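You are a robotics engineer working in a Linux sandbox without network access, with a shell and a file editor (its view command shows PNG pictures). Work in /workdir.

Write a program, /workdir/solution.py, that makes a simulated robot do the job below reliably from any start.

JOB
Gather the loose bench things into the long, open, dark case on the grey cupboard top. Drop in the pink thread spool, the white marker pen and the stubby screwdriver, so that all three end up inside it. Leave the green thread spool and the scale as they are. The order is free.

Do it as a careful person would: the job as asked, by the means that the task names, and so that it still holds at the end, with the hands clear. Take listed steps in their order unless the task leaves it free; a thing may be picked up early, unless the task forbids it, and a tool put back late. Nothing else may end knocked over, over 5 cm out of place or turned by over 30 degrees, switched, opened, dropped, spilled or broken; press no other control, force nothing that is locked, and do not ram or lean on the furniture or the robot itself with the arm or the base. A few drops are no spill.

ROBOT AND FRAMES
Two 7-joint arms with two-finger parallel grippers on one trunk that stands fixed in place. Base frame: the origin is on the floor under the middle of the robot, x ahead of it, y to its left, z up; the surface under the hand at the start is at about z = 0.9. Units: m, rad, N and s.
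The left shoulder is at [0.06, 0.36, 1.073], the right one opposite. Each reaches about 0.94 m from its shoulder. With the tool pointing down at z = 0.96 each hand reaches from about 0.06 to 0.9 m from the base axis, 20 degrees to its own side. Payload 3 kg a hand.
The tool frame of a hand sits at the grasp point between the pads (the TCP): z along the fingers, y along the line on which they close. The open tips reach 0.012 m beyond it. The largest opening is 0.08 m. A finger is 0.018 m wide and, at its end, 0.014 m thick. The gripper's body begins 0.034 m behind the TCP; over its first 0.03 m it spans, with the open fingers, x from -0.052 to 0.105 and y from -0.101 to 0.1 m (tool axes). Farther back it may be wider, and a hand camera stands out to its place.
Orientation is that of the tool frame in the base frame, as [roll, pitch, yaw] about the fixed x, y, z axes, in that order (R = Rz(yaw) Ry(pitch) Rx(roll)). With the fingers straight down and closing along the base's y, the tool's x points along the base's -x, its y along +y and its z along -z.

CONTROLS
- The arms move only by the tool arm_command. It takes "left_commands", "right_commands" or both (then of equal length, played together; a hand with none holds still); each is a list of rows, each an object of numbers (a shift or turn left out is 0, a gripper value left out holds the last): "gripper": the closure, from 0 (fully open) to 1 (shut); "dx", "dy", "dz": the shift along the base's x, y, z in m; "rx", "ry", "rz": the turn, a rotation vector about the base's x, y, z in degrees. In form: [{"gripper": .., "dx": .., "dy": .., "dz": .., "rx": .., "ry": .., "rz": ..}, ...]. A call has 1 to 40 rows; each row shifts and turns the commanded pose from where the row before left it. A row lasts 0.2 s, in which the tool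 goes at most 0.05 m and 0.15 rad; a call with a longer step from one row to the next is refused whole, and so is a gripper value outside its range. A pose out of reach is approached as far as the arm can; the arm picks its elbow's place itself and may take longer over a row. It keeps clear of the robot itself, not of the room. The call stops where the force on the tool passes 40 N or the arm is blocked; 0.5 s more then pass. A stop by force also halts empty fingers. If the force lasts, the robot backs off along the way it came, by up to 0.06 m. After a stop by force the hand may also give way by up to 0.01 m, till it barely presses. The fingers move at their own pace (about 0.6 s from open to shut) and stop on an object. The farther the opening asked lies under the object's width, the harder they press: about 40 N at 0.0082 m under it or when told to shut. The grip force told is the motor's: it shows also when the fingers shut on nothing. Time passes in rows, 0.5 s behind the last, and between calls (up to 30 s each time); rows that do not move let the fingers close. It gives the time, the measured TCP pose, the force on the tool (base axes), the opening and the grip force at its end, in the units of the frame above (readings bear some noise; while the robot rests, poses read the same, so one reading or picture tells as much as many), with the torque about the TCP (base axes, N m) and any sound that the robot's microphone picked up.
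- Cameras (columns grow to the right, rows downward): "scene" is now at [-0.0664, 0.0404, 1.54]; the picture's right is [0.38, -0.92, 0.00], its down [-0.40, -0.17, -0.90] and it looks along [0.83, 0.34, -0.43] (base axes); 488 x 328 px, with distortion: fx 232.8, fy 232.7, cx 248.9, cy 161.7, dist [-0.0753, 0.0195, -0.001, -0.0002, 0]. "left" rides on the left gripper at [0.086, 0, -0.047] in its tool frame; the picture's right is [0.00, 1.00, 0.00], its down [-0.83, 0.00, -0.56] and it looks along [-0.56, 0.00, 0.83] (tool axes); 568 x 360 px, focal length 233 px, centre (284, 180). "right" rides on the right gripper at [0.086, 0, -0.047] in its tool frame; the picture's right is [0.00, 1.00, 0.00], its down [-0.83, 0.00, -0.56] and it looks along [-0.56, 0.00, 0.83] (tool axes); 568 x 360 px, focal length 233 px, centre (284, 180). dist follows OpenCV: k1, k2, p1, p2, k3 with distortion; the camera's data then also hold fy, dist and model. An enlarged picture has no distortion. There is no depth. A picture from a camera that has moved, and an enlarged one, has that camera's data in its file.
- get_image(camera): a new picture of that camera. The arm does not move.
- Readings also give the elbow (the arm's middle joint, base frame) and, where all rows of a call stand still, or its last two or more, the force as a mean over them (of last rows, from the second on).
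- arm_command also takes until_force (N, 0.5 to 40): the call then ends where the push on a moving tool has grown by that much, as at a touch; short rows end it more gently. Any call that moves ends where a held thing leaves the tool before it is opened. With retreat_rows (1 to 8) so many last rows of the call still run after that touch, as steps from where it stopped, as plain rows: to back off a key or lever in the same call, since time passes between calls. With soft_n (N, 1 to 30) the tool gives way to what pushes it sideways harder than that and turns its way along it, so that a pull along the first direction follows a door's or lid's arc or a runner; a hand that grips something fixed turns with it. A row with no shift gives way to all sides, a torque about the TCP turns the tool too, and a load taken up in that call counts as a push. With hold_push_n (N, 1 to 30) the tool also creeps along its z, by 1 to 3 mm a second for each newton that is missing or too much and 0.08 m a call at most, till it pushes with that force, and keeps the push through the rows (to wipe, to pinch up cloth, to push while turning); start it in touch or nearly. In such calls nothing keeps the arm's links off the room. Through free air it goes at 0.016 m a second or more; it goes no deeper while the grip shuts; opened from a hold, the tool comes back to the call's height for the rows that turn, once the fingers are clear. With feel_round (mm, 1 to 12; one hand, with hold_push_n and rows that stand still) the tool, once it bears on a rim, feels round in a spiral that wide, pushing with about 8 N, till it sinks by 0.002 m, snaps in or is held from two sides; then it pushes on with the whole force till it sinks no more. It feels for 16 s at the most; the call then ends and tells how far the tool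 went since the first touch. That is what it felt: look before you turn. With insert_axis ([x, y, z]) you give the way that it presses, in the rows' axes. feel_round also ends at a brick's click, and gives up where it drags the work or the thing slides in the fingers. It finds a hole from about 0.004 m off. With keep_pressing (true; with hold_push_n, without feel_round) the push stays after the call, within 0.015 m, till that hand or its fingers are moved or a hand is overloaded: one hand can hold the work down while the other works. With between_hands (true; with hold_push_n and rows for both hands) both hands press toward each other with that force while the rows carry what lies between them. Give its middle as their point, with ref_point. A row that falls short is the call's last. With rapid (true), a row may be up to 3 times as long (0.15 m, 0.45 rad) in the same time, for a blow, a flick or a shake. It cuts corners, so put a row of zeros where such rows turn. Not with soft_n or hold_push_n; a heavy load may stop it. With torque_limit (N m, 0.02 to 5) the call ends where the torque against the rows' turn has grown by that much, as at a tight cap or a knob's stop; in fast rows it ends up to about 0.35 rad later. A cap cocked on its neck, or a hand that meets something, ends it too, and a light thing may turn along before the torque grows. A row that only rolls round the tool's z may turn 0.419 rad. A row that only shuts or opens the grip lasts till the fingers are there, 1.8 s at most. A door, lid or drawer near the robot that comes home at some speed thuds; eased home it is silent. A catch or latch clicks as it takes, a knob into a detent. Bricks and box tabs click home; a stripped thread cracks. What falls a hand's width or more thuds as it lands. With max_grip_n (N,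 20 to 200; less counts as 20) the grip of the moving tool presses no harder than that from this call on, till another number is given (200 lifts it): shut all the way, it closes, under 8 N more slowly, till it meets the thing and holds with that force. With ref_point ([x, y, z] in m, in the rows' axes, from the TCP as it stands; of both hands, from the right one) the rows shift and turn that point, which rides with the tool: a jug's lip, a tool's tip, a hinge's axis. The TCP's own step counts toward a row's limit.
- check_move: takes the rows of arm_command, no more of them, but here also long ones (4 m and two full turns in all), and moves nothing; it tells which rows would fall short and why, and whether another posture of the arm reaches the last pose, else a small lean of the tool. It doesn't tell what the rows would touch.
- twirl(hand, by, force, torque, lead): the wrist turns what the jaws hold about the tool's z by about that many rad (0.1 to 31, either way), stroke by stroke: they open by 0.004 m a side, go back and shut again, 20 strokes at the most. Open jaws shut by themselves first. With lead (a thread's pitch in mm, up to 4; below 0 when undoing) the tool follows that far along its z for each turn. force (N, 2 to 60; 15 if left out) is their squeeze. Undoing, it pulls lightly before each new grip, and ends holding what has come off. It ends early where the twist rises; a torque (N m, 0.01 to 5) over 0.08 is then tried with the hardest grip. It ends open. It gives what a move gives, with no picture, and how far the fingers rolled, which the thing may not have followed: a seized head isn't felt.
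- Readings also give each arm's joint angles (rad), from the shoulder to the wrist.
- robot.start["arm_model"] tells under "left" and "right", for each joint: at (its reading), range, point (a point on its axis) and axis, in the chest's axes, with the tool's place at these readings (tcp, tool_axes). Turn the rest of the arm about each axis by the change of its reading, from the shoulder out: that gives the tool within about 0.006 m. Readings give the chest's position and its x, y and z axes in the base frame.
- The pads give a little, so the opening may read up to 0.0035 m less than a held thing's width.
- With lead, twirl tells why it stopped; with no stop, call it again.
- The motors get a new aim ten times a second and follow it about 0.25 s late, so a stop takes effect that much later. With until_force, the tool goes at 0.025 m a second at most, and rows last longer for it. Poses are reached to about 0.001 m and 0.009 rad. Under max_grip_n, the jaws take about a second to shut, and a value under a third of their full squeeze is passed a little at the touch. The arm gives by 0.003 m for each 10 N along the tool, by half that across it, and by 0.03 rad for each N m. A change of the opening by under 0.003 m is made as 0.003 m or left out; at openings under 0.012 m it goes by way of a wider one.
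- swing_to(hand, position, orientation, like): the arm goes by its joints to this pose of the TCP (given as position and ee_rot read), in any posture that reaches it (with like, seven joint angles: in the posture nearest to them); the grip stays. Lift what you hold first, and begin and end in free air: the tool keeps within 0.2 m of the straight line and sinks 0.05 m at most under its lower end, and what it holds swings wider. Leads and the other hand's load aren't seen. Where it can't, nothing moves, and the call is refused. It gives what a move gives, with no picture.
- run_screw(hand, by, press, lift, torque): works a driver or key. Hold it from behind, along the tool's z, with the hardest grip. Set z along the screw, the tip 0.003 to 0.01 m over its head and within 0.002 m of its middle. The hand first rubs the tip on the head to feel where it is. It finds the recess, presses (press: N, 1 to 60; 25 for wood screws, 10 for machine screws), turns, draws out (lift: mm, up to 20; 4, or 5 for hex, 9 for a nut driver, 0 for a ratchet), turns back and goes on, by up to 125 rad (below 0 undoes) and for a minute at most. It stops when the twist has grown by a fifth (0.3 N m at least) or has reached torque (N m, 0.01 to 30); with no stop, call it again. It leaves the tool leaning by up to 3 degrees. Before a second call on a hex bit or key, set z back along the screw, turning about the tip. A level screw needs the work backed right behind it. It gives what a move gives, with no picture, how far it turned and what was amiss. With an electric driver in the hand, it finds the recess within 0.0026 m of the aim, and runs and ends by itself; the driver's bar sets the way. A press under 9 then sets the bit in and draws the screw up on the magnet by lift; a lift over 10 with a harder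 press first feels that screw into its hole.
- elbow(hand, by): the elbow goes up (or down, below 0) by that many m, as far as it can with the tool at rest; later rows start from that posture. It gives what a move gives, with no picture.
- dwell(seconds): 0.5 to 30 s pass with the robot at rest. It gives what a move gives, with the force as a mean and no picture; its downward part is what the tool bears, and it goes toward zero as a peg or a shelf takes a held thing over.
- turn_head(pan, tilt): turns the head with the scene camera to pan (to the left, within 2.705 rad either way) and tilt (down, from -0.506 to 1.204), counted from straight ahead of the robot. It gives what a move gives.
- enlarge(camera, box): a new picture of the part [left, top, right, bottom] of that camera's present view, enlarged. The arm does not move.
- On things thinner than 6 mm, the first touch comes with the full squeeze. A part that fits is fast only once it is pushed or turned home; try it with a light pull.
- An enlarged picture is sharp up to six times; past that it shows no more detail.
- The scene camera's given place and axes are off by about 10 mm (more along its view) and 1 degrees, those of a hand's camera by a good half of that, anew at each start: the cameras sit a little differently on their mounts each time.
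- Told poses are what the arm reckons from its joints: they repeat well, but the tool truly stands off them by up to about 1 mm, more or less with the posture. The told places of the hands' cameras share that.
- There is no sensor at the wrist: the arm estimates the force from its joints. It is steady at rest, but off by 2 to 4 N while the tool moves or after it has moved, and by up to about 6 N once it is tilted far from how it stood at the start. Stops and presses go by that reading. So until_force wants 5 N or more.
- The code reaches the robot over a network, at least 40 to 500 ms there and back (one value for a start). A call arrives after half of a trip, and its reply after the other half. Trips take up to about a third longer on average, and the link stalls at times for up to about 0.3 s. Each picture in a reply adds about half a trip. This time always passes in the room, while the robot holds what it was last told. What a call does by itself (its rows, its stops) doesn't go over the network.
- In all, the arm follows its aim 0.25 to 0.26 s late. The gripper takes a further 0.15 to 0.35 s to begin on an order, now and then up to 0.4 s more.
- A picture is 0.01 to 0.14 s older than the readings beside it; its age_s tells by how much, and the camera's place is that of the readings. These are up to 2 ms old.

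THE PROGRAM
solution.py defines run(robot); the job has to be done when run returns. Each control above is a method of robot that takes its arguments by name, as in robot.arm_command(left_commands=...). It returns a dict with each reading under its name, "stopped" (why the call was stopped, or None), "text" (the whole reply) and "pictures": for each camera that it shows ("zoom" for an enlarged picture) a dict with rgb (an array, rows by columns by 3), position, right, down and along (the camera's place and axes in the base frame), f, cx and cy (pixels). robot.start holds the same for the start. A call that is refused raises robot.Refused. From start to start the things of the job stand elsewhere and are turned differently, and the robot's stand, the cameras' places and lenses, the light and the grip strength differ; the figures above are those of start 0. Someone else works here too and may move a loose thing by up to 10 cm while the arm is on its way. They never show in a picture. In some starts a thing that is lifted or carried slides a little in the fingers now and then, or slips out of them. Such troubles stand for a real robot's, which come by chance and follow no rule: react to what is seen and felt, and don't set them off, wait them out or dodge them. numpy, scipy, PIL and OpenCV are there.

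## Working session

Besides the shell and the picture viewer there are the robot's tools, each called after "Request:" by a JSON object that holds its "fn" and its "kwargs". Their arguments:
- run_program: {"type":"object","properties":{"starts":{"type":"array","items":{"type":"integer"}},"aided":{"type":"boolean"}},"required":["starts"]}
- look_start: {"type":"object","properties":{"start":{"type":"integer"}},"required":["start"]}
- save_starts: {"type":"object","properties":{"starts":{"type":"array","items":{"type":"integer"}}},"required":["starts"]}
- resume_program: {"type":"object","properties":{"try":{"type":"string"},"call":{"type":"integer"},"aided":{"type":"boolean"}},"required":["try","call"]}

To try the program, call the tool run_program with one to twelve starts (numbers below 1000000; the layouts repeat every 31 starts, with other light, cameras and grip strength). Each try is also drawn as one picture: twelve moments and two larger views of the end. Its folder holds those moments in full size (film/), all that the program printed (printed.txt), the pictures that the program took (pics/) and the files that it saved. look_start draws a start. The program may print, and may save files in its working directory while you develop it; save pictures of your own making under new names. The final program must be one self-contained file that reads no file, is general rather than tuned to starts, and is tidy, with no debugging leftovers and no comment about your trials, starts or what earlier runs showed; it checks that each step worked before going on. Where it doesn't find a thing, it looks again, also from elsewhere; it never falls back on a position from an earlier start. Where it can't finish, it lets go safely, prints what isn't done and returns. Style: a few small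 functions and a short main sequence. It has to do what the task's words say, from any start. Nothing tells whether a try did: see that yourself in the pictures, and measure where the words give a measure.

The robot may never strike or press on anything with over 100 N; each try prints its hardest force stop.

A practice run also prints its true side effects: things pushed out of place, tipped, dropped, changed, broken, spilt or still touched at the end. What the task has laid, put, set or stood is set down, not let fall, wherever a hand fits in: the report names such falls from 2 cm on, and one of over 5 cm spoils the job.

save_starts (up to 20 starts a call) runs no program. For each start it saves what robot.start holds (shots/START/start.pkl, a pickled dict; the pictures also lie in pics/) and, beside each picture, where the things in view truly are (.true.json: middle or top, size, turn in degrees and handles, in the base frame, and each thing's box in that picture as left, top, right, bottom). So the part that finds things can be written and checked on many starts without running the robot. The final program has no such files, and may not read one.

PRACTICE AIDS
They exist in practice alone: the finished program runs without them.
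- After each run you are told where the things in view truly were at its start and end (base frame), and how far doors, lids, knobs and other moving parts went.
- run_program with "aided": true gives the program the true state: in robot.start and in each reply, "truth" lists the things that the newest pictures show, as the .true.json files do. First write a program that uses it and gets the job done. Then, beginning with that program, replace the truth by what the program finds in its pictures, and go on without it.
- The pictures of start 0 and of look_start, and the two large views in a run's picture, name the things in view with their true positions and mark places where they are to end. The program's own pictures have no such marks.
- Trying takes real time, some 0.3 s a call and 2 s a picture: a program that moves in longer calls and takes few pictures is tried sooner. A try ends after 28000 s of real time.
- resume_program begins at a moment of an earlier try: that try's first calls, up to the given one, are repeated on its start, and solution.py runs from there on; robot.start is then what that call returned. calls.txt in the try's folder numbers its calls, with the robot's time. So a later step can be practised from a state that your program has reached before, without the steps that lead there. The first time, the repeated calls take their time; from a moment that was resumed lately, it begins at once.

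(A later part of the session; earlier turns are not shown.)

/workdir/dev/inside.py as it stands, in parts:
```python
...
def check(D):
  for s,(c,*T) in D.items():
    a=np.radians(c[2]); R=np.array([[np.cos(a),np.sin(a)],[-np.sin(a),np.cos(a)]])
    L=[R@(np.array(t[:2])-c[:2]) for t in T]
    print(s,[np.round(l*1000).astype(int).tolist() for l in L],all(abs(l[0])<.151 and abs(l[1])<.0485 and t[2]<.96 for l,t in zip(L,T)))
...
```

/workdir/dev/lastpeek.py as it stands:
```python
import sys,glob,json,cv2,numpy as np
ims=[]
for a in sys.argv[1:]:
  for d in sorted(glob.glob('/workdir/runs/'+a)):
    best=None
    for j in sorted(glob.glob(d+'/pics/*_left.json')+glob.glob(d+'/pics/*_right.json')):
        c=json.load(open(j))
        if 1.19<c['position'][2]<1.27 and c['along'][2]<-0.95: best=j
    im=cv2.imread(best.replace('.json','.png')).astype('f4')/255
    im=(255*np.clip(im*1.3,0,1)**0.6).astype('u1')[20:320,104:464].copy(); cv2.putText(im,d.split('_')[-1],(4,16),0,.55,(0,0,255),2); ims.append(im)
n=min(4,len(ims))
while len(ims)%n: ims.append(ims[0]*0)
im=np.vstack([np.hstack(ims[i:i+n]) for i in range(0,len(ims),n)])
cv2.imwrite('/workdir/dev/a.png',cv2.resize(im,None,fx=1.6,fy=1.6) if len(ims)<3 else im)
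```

Request:
{"fn": "run_program", "kwargs": {"starts": [145,146,147,148,149,150,151,152,153,154], "aided": false}}

```text
start 145: the program ran to its end; ended at 245 s after 103 calls; force stops 0; side effects: none; picture: runs/036_start145/film.png
truly, at the start (base frame, m): thread spool middle [0.834, -0.165, 0.921], turned 160.0 degrees; black case of eyelet boxes middle [0.891, 0.056, 0.943], turned -168.0 degrees; marker pen middle [0.798, 0.225, 0.909], turned 12.0 degrees; stubby screwdriver middle [0.636, -0.026, 0.916], turned -123.0 degrees; kitchen scale tare button middle [0.584, -0.335, 0.919], slid to -0.0 (shut 0.0, open 0.002); kitchen scale middle [0.67, -0.28, 0.909], turned -90.0 degrees
truly, at the end (base frame, m): thread spool middle [0.852, 0.068, 0.918], turned 149.0 degrees; black case of eyelet boxes middle [0.891, 0.056, 0.943], turned -167.0 degrees; marker pen middle [0.847, 0.021, 0.912], turned 3.0 degrees; stubby screwdriver middle [0.929, 0.065, 0.92], turned 28.0 degrees
truly, parts that move: kitchen scale tare button slides from 0 (shut) to 2 (open) mm: -0 at the start, -0 to -0 on the way, -0 at the end; packing cupboard door turns from 0 (shut) to 108 (open) degrees: 0 at the start, 0 to 0 on the way, 0 at the end
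Looking again: the left arm fell short: stopped in row 7 (left hand): the held thing left the tool; the commanded pose is now the measured one.
All three things are in the case.

start 146: the program ran to its end; ended at 244 s after 102 calls; force stops 0; side effects: none; picture: runs/036_start146/film.png
truly, at the start (base frame, m): thread spool middle [0.569, 0.175, 0.921], turned -118.0 degrees; black case of eyelet boxes middle [0.942, 0.086, 0.943], turned 90.0 degrees; marker pen middle [0.613, 0.052, 0.909], turned 104.0 degrees; stubby screwdriver middle [0.663, 0.222, 0.916], turned -121.0 degrees; kitchen scale tare button middle [0.584, -0.335, 0.919], slid to -0.0 (shut 0.0, open 0.002); kitchen scale middle [0.67, -0.28, 0.909], turned -90.0 degrees
truly, at the end (base frame, m): thread spool middle [0.927, 0.173, 0.918], turned -43.0 degrees; black case of eyelet boxes middle [0.942, 0.086, 0.943], turned 90.0 degrees; marker pen middle [0.97, 0.147, 0.913], turned -81.0 degrees; stubby screwdriver middle [0.935, 0.06, 0.92], turned -97.0 degrees
truly, parts that move: kitchen scale tare button slides from 0 (shut) to 2 (open) mm: -0 at the start, -0 to -0 on the way, -0 at the end; packing cupboard door turns from 0 (shut) to 108 (open) degrees: 0 at the start, 0 to 0 on the way, 0 at the end
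Looking again: the left arm fell short: stopped in row 6 (left hand): the held thing left the tool; the commanded pose is now the measured one.
All three things are in the case.

start 147: the program ran to its end; ended at 249 s after 107 calls; force stops 0; side effects: none; picture: runs/036_start147/film.png
truly, at the start (base frame, m): thread spool middle [0.812, -0.059, 0.921], turned -160.0 degrees; black case of eyelet boxes middle [0.901, 0.136, 0.943], turned 170.0 degrees; marker pen middle [0.616, -0.123, 0.909], turned 173.0 degrees; stubby screwdriver middle [0.667, 0.22, 0.916], turned -97.0 degrees; kitchen scale tare button middle [0.584, -0.335, 0.919], slid to -0.0 (shut 0.0, open 0.002); kitchen scale middle [0.67, -0.28, 0.909], turned -90.0 degrees
truly, at the end (base frame, m): thread spool middle [0.931, 0.13, 0.918], turned 88.0 degrees; black case of eyelet boxes middle [0.901, 0.136, 0.943], turned 170.0 degrees; marker pen middle [0.835, 0.151, 0.913], turned 151.0 degrees; stubby screwdriver middle [0.949, 0.099, 0.918], turned -5.0 degrees
truly, parts that move: kitchen scale tare button slides from 0 (shut) to 2 (open) mm: -0 at the start, -0 to -0 on the way, -0 at the end; packing cupboard door turns from 0 (shut) to 108 (open) degrees: 0 at the start, 0 to 0 on the way, 0 at the end
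Looking again: the left arm fell short: stopped in row 8 (left hand): the held thing left the tool; the commanded pose is now the measured one.
All three things are in the case.

start 148: the program ran to its end; ended at 189 s after 84 calls; force stops 0; side effects: none; picture: runs/036_start148/film.png
truly, at the start (base frame, m): thread spool middle [0.736, 0.036, 0.921], turned 74.0 degrees; black case of eyelet boxes middle [0.928, 0.159, 0.943], turned 79.0 degrees; marker pen middle [0.67, 0.189, 0.909], turned -30.0 degrees; stubby screwdriver middle [0.534, 0.197, 0.916], turned 98.0 degrees; kitchen scale middle [0.67, -0.28, 0.909], turned -90.0 degrees; kitchen scale tare button middle [0.584, -0.335, 0.919], slid to -0.0 (shut 0.0, open 0.002); thread spool middle [0.86, -0.047, 0.921], turned 0.0 degrees
truly, at the end (base frame, m): thread spool middle [0.878, 0.041, 0.925], turned -116.0 degrees; black case of eyelet boxes middle [0.928, 0.159, 0.943], turned 79.0 degrees; marker pen middle [0.943, 0.158, 0.914], turned -123.0 degrees; stubby screwdriver middle [0.939, 0.219, 0.918], turned -113.0 degrees
truly, parts that move: kitchen scale tare button slides from 0 (shut) to 2 (open) mm: -0 at the start, -0 to -0 on the way, -0 at the end
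All three things are in the case.

start 149: the program ran to its end; ended at 213 s after 85 calls; force stops 0; side effects: none; picture: runs/036_start149/film.png
truly, at the start (base frame, m): thread spool middle [0.554, -0.128, 0.921], turned -148.0 degrees; black case of eyelet boxes middle [0.877, -0.043, 0.943], turned -147.0 degrees; marker pen middle [0.619, -0.074, 0.909], turned 69.0 degrees; stubby screwdriver middle [0.598, 0.155, 0.916], turned -44.0 degrees; kitchen scale tare button middle [0.584, -0.335, 0.919], slid to -0.0 (shut 0.0, open 0.002); kitchen scale middle [0.67, -0.28, 0.909], turned -90.0 degrees
truly, at the end (base frame, m): thread spool middle [0.793, -0.093, 0.925], turned -175.0 degrees; black case of eyelet boxes middle [0.879, -0.046, 0.943], turned -147.0 degrees; marker pen middle [0.845, -0.064, 0.913], turned 56.0 degrees; stubby screwdriver middle [0.916, -0.03, 0.916], turned 44.0 degrees
truly, parts that move: kitchen scale tare button slides from 0 (shut) to 2 (open) mm: -0 at the start, -0 to -0 on the way, -0 at the end; packing cupboard door turns from 0 (shut) to 108 (open) degrees: 0 at the start, 0 to 0 on the way, 0 at the end
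All three things are in the case.

start 150: the program ran to its end; ended at 220 s after 84 calls; force stops 0; side effects: none; picture: runs/036_start150/film.png
truly, at the start (base frame, m): thread spool middle [0.695, 0.053, 0.921], turned 104.0 degrees; black case of eyelet boxes middle [0.903, 0.151, 0.943], turned 156.0 degrees; marker pen middle [0.562, 0.017, 0.909], turned -45.0 degrees; stubby screwdriver middle [0.653, 0.239, 0.916], turned -134.0 degrees; kitchen scale tare button middle [0.584, -0.335, 0.919], slid to -0.0 (shut 0.0, open 0.002); kitchen scale middle [0.67, -0.28, 0.909], turned -90.0 degrees
truly, at the end (base frame, m): thread spool middle [0.909, 0.174, 0.918], turned 61.0 degrees; black case of eyelet boxes middle [0.903, 0.151, 0.943], turned 157.0 degrees; marker pen middle [0.855, 0.181, 0.913], turned -36.0 degrees; stubby screwdriver middle [0.797, 0.161, 0.918], turned 169.0 degrees
truly, parts that move: kitchen scale tare button slides from 0 (shut) to 2 (open) mm: -0 at the start, -0 to -0 on the way, -0 at the end; packing cupboard door turns from 0 (shut) to 108 (open) degrees: 0 at the start, 0 to 0 on the way, 0 at the end
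All three things are in the case.

start 151: the program ran to its end; ended at 200 s after 84 calls; force stops 0; side effects: none; picture: runs/036_start151/film.png
truly, at the start (base frame, m): thread spool middle [0.599, 0.083, 0.921], turned 107.0 degrees; black case of eyelet boxes middle [0.818, 0.185, 0.943], turned 72.0 degrees; marker pen middle [0.67, 0.09, 0.909], turned 99.0 degrees; stubby screwdriver middle [0.547, -0.061, 0.916], turned -65.0 degrees; kitchen scale tare button middle [0.584, -0.335, 0.919], slid to -0.0 (shut 0.0, open 0.002)
truly, at the end (base frame, m): thread spool middle [0.788, 0.201, 0.918], turned -14.0 degrees; black case of eyelet boxes middle [0.817, 0.185, 0.943], turned 72.0 degrees; marker pen middle [0.844, 0.262, 0.914], turned 64.0 degrees; stubby screwdriver middle [0.775, 0.095, 0.918], turned -88.0 degrees
truly, parts that move: kitchen scale tare button slides from 0 (shut) to 2 (open) mm: -0 at the start, -0 to -0 on the way, -0 at the end; packing cupboard door turns from 0 (shut) to 108 (open) degrees: 0 at the start, 0 to 0 on the way, 0 at the end
All three things are in the case.

start 152: the program ran to its end; ended at 259 s after 104 calls; force stops 0; side effects: none; picture: runs/036_start152/film.png
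truly, at the start (base frame, m): thread spool middle [0.865, -0.218, 0.921], turned -98.0 degrees; black case of eyelet boxes middle [0.803, 0.095, 0.943], turned 170.0 degrees; marker pen middle [0.625, -0.046, 0.909], turned 158.0 degrees; stubby screwdriver middle [0.623, 0.254, 0.916], turned 158.0 degrees; kitchen scale tare button middle [0.584, -0.285, 0.919], slid to -0.0 (shut 0.0, open 0.002); kitchen scale middle [0.67, -0.23, 0.909], turned -90.0 degrees
truly, at the end (base frame, m): thread spool middle [0.677, 0.11, 0.918], turned 97.0 degrees; black case of eyelet boxes middle [0.803, 0.095, 0.943], turned 170.0 degrees; marker pen middle [0.761, 0.096, 0.913], turned 145.0 degrees; stubby screwdriver middle [0.868, 0.091, 0.913], turned -32.0 degrees
truly, parts that move: kitchen scale tare button slides from 0 (shut) to 2 (open) mm: -0 at the start, -0 to -0 on the way, -0 at the end; packing cupboard door turns from 0 (shut) to 108 (open) degrees: 0 at the start, 0 to 0 on the way, 0 at the end
Looking again: the left arm fell short: stopped in row 4 (left hand): the held thing left the tool; the commanded pose is now the measured one.
All three things are in the case.

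start 153: the program ran to its end; ended at 267 s after 100 calls; force stops 0; side effects: none; picture: runs/036_start153/film.png
truly, at the start (base frame, m): thread spool middle [0.779, -0.054, 0.921], turned -171.0 degrees; black case of eyelet boxes middle [0.812, 0.172, 0.943], turned 74.0 degrees; marker pen middle [0.673, 0.198, 0.909], turned 96.0 degrees; stubby screwdriver middle [0.531, 0.258, 0.916], turned -154.0 degrees; kitchen scale tare button middle [0.584, -0.335, 0.919], slid to -0.0 (shut 0.0, open 0.002); kitchen scale middle [0.67, -0.28, 0.909], turned -90.0 degrees
truly, at the end (base frame, m): thread spool middle [0.773, 0.063, 0.925], turned -5.0 degrees; black case of eyelet boxes middle [0.812, 0.172, 0.943], turned 74.0 degrees; marker pen middle [0.818, 0.245, 0.913], turned -113.0 degrees; stubby screwdriver middle [0.819, 0.156, 0.92], turned -102.0 degrees
truly, parts that move: kitchen scale tare button slides from 0 (shut) to 2 (open) mm: -0 at the start, -0 to -0 on the way, -0 at the end
Looking again: the pink spool is not where it was.
All three things are in the case.

start 154: the program ran to its end; ended at 704 s after 193 calls; force stops 0; side effects: none; picture: runs/036_start154/film.png
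truly, at the start (base frame, m): thread spool middle [0.662, -0.076, 0.921], turned -98.0 degrees; black case of eyelet boxes middle [0.924, 0.208, 0.943], turned 57.0 degrees; marker pen middle [0.683, 0.08, 0.909], turned 75.0 degrees; stubby screwdriver middle [0.592, 0.319, 0.916], turned -134.0 degrees; kitchen scale tare button middle [0.584, -0.285, 0.919], slid to -0.0 (shut 0.0, open 0.002); kitchen scale middle [0.67, -0.23, 0.909], turned -90.0 degrees
truly, at the end (base frame, m): thread spool middle [0.862, 0.147, 0.918], turned 9.0 degrees; black case of eyelet boxes middle [0.924, 0.207, 0.943], turned 57.0 degrees; marker pen middle [0.895, 0.163, 0.912], turned 93.0 degrees; stubby screwdriver middle [0.96, 0.243, 0.913], turned 25.0 degrees
truly, parts that move: kitchen scale tare button slides from 0 (shut) to 2 (open) mm: -0 at the start, -0 to -0 on the way, -0 at the end; packing cupboard door turns from 0 (shut) to 108 (open) degrees: 0 at the start, 0 to 0 on the way, 0 at the end
Looking again: the screwdriver is not where it was.
Looking again: the left arm fell short: stopped in row 16 (left hand): the held thing left the tool; the commanded pose is now the measured one.
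Looking again: the left arm fell short: stopped in row 5 (left hand): the held thing left the tool; the commanded pose is now the measured one.
All three things are in the case.
```

```bash
cd /workdir/dev; python3 - <<'E'
from inside import check
check({136:((.891,.177,131),(.883,.16,.918),(.858,.207,.912),(.866,.253,.917)),
137:((.958,.113,-59),(.872,.21,.918),(.951,.168,.912),(.911,.133,.921)),
138:((.9,.059,85),(.859,-.034,.918),(.898,.094,.913),(.926,-.041,.913)),
140:((.923,.125,-1),(.966,.1,.918),(.862,.11,.912),(.892,.14,.918)),
141:((.935,.13,25),(.84,.053,.918),(.912,.107,.912),(.828,.069,.933)),
142:((.958,.093,103),(.893,.218,.925),(.982,.135,.914),(.935,.161,.92)),
143:((.919,.089,90),(.895,.173,.925),(.915,.164,.914),(.932,.06,.918)),
144:((.938,.19,97),(.949,.273,.918),(.906,.236,.912),(.973,.123,.913)),
145:((.891,.056,-167),(.852,.068,.918),(.847,.021,.912),(.929,.065,.92)),
146:((.942,.086,90),(.927,.173,.918),(.97,.147,.913),(.935,.06,.92)),
147:((.901,.136,170),(.931,.13,.918),(.835,.151,.913),(.949,.099,.918)),
148:((.928,.159,79),(.878,.041,.925),(.943,.158,.914),(.939,.219,.918)),
149:((.879,-.046,-147),(.793,-.093,.925),(.845,-.064,.913),(.916,-.03,.916)),
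150:((.903,.151,157),(.909,.174,.918),(.855,.181,.913),(.797,.161,.918)),
151:((.817,.185,72),(.788,.201,.918),(.844,.262,.914),(.775,.095,.918)),
152:((.803,.095,170),(.677,.11,.918),(.761,.096,.913),(.868,.091,.913)),
153:((.812,.172,74),(.773,.063,.925),(.818,.245,.913),(.819,.156,.92)),
154:((.924,.207,57),(.862,.147,.918),(.895,.163,.912),(.96,.243,.913))})
E
python3 lastpeek.py '036_*' '035_start141' '035_start138'; cat /workdir/runs/035_start139/calls.txt | awk '{printf "%s:%s:%s ",$1,$2,substr($4,1,3)}'; ls /workdir/runs/035_start139/pics | grep png | tr '\n' ' '
```

```text
136 [[-8, 17], [44, 5], [74, -31]] True
137 [[-127, -24], [-51, 22], [-41, -30]] True
138 [[-96, 33], [35, 5], [-97, -35]] True
140 [[43, -24], [-61, -16], [-31, 14]] True
141 [[-119, -30], [-31, -11], [-123, -10]] True
142 [[136, 35], [36, -33], [71, 7]] True
143 [[84, 24], [75, 4], [-29, -13]] True
144 [[81, -21], [50, 26], [-71, -27]] True
145 [[35, -20], [51, 24], [-39, 0]] True
146 [[87, 15], [61, -28], [-26, 7]] True
147 [[-31, 1], [68, -3], [-54, 28]] True
148 [[-125, 27], [2, -15], [61, 1]] True
149 [[98, -7], [38, -3], [-40, 7]] True
150 [[3, -24], [56, -9], [101, 32]] True
151 [[6, 33], [82, -2], [-99, 12]] True
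152 [[127, 7], [42, 6], [-65, -7]] True
153 [[-116, 7], [72, 14], [-13, -11]] True
154 [[-84, 19], [-53, 0], [50, -11]] True
1:1.1:arm 2:2.7:swi 3:4.3:arm 4:4.6:get 5:6.3:arm 6:7.5:arm 7:9.3:swi 8:10.9:arm 9:11.2:get 10:12.9:arm 11:13.2:get 12:13.8:get 13:22.9:arm 14:23.1:get 15:24.6:arm 16:29.4:swi 17:50.4:arm 18:50.7:get 19:53.5:arm 20:55.1:arm 21:56.3:arm 22:56.6:get 23:59.7:arm 24:60.0:get 25:62.1:arm 26:69.0:arm 27:69.3:get 28:70.8:arm 29:72.7:arm 30:74.1:arm 31:75.9:arm 32:79.0:swi 33:80.9:arm 34:81.2:get 35:81.8:get 36:91.0:arm 37:91.2:get 38:92.7:arm 39:97.5:swi 40:113.9:arm 41:114.2:get 42:118.3:arm 43:119.7:arm 44:120.8:arm 45:121.1:get 46:124.2:arm 47:125.8:arm 48:131.7:arm 49:132.0:get 50:133.6:arm 51:135.4:arm 52:136.7:arm 53:138.7:arm 54:141.9:swi 55:143.3:arm 56:143.5:get 57:144.1:get 58:152.8:arm 59:153.1:get 60:154.6:arm 61:159.3:swi 62:172.9:arm 63:173.2:get 64:176.2:arm 65:177.5:arm 66:178.7:arm 67:179.0:get 68:182.1:arm 69:183.9:arm 70:185.8:arm 71:187.6:arm 72:189.6:swi 73:191.5:arm 74:191.8:get 75:192.4:get 76:201.5:arm 77:201.7:get 78:203.2:arm 79:207.9:swi 80:220.7:arm 81:221.0:get 82:224.0:arm 83:225.4:arm 84:226.6:arm 85:226.9:get 86:230.0:arm 87:232.0:arm 88:234.3:arm 89:236.0:arm 90:238.5:swi 91:240.1:arm 92:240.4:get 93:240.9:get 94:249.8:arm 95:250.1:get 96:251.6:arm 97:256.4:swi 98:269.4:arm 99:270.4:arm 100:270.7:get 101:272.1:arm 102:276.9:swi 103:289.3:arm 104:289.6:get 105:291.1:arm 106:295.9:swi 107:312.0:arm 108:312.2:get 109:313.7:arm 110:318.3:swi 111:333.0:arm 112:333.3:get 113:334.7:arm 114:339.3:swi 115:354.7:arm 116:355.0:get 117:356.4:arm 118:361.2:swi 119:378.3:arm 120:379.3:arm 121:379.6:get 122:381.0:arm 123:385.9:swi 000_left.png 000_right.png 000_scene.png 004_left.png 010_right.png 013_left.png 014_right.png 017_left.png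 023_left.png 028_left.png 030_left.png 035_left.png 044_left.png 045_right.png 048_left.png 054_left.png 059_left.png 064_left.png 072_left.png 073_right.png 076_left.png 081_left.png 085_left.png 093_left.png 095_right.png 097_left.png 103_left.png 107_left.png 115_left.png 116_right.png 119_left.png 125_left.png 130_left.png 135_left.png 140_right.png 145_left.png 151_right.png 
```

View /workdir/dev/a.png

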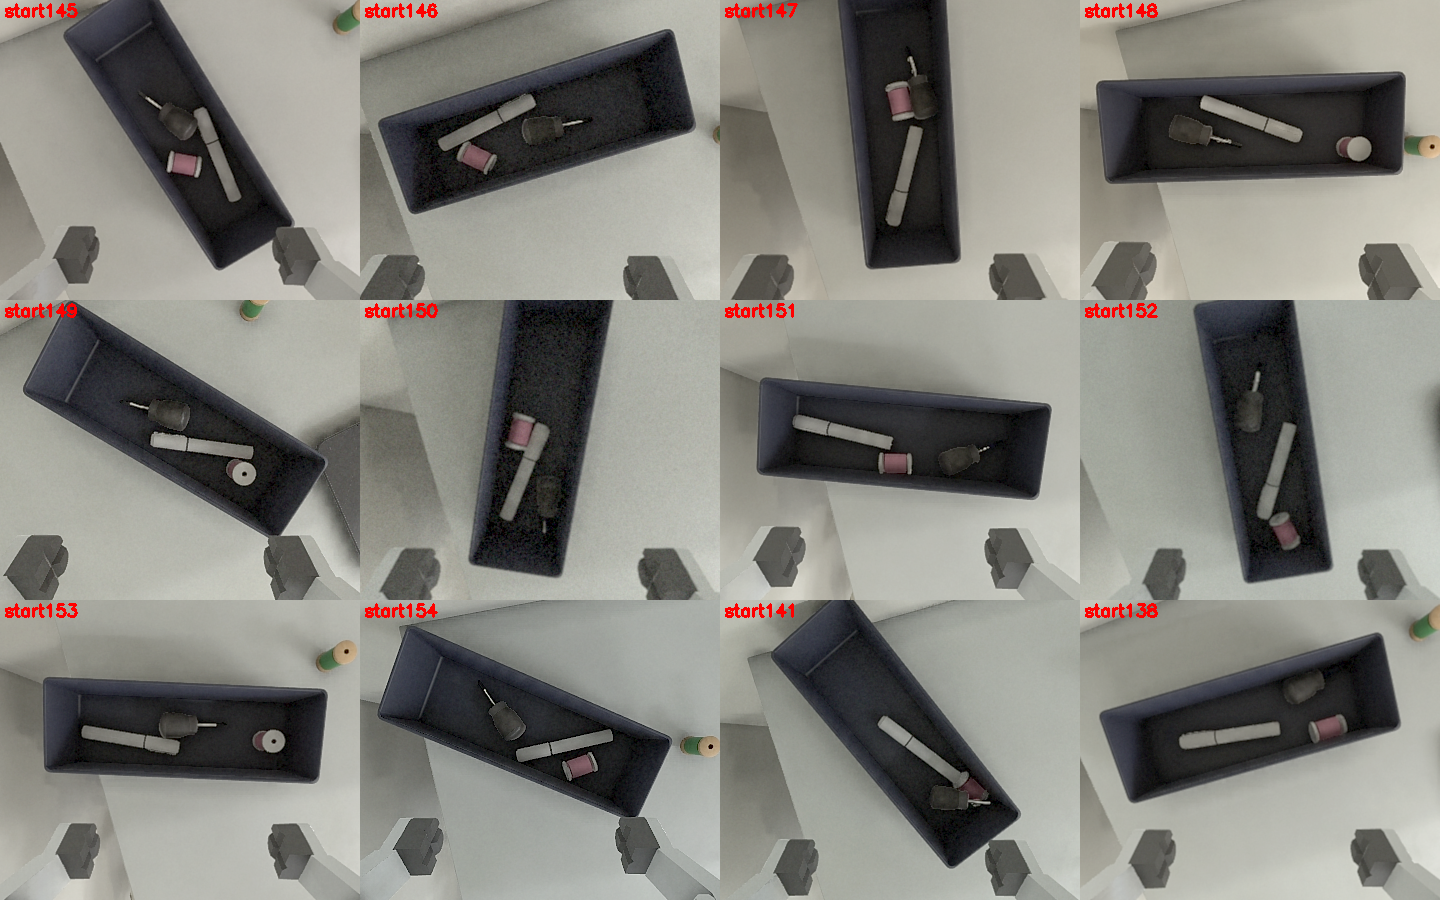

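View /workdir/runs/035_start139/film.png

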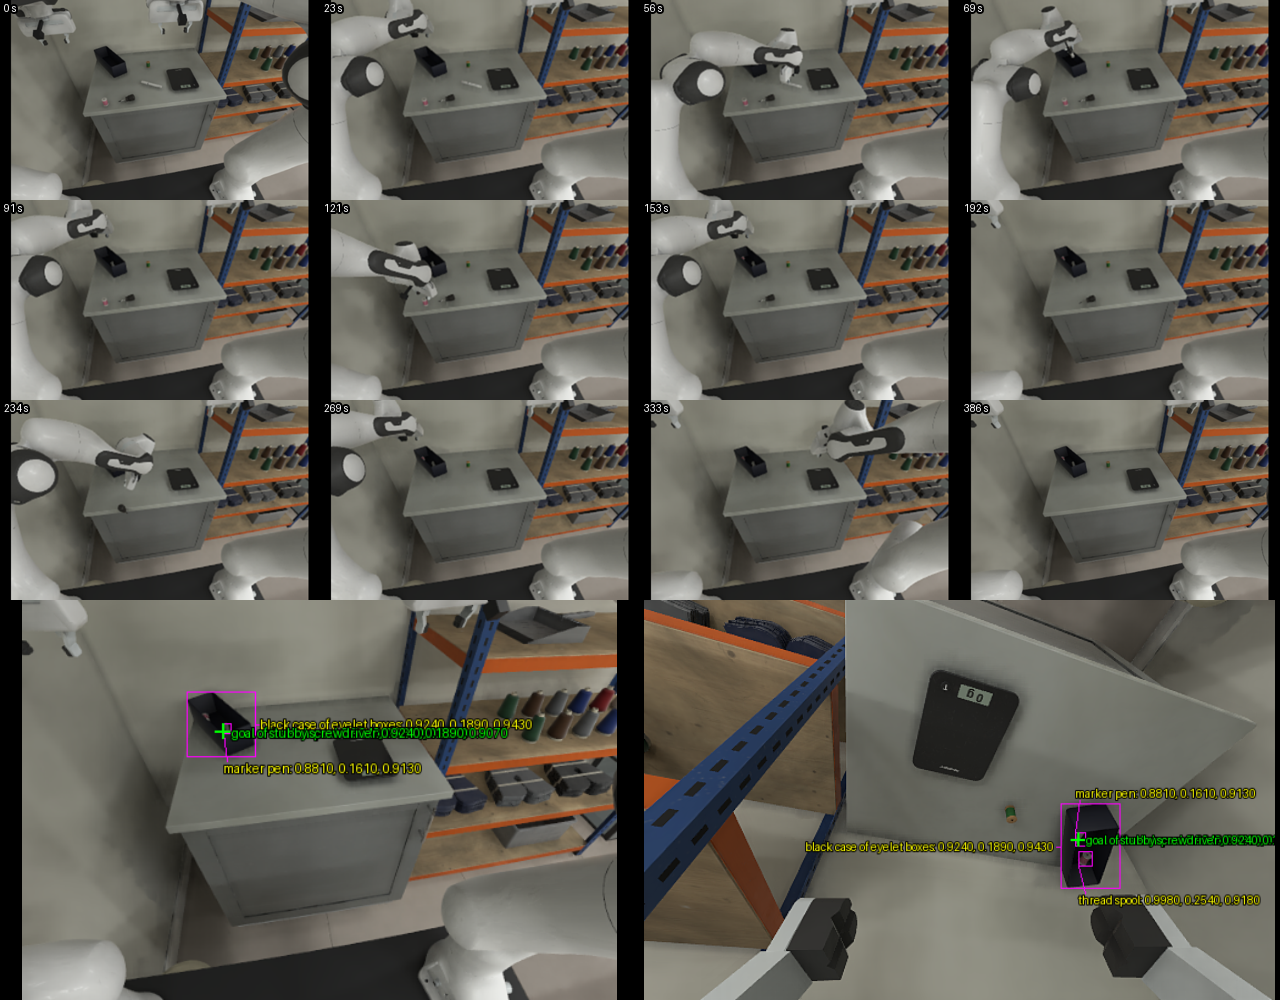

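```bash
cd /workdir; cmp solution.py sol_final2.py && for d in runs/03[456]_*; do cmp -s solution.py $d/solution.py || echo differs $d; done; echo same-check done; ls -d runs/03[456]_* | wc -l
echo "slips: $(cat runs/03[456]_*/printed.txt | grep -c 'left the tool') in $(grep -l 'left the tool' runs/03[456]_*/printed.txt | wc -l) tries"
echo "moved: $(grep -l 'not where it was' runs/03[456]_*/printed.txt | wc -l) tries"; grep -l 'Not done' runs/03[456]_*/printed.txt; head -14 solution.py; tail -18 solution.py
```

```text
same-check done
31
slips: 19 in 12 tries
moved: 12 tries
runs/035_start139/printed.txt
"""Gather the pink spool, the marker pen and the stubby screwdriver into the open case.

In each round the hand cameras survey the top, by fitting the things' outlines, and look into
the case.  Then one thing is fetched: its grasp and its release are chosen together, so that
the hand stays in reach and clear of everything else.  A step that fails ends the round.
"""
from collections import namedtuple
from contextlib import suppress
from functools import lru_cache
from itertools import product

import cv2
import numpy as np
from scipy.optimize import minimize
    return True


def run(robot):
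    """Survey and fetch in turn, until nothing that is wanted lies outside the case."""
    arms = {hand: Arm(robot, hand) for hand in SIDE}
    past, packed, misses = Past([], []), set(), 0
    for attempt in range(ROUNDS + 1):
        try:
            scene = survey(arms, packed, thorough=misses > 1)
            if attempt == ROUNDS or not advance(arms, scene, past):
                break
            misses = 0
        except (Blocked, robot.Refused) as why:
            misses += 1
            print(f"Looking again: {why}.")
    missing = [name for name in WANTED if name not in packed]
    print(f"Not done: not seen in the case: {', '.join(missing)}." if missing else "All three things are in the case.")
```

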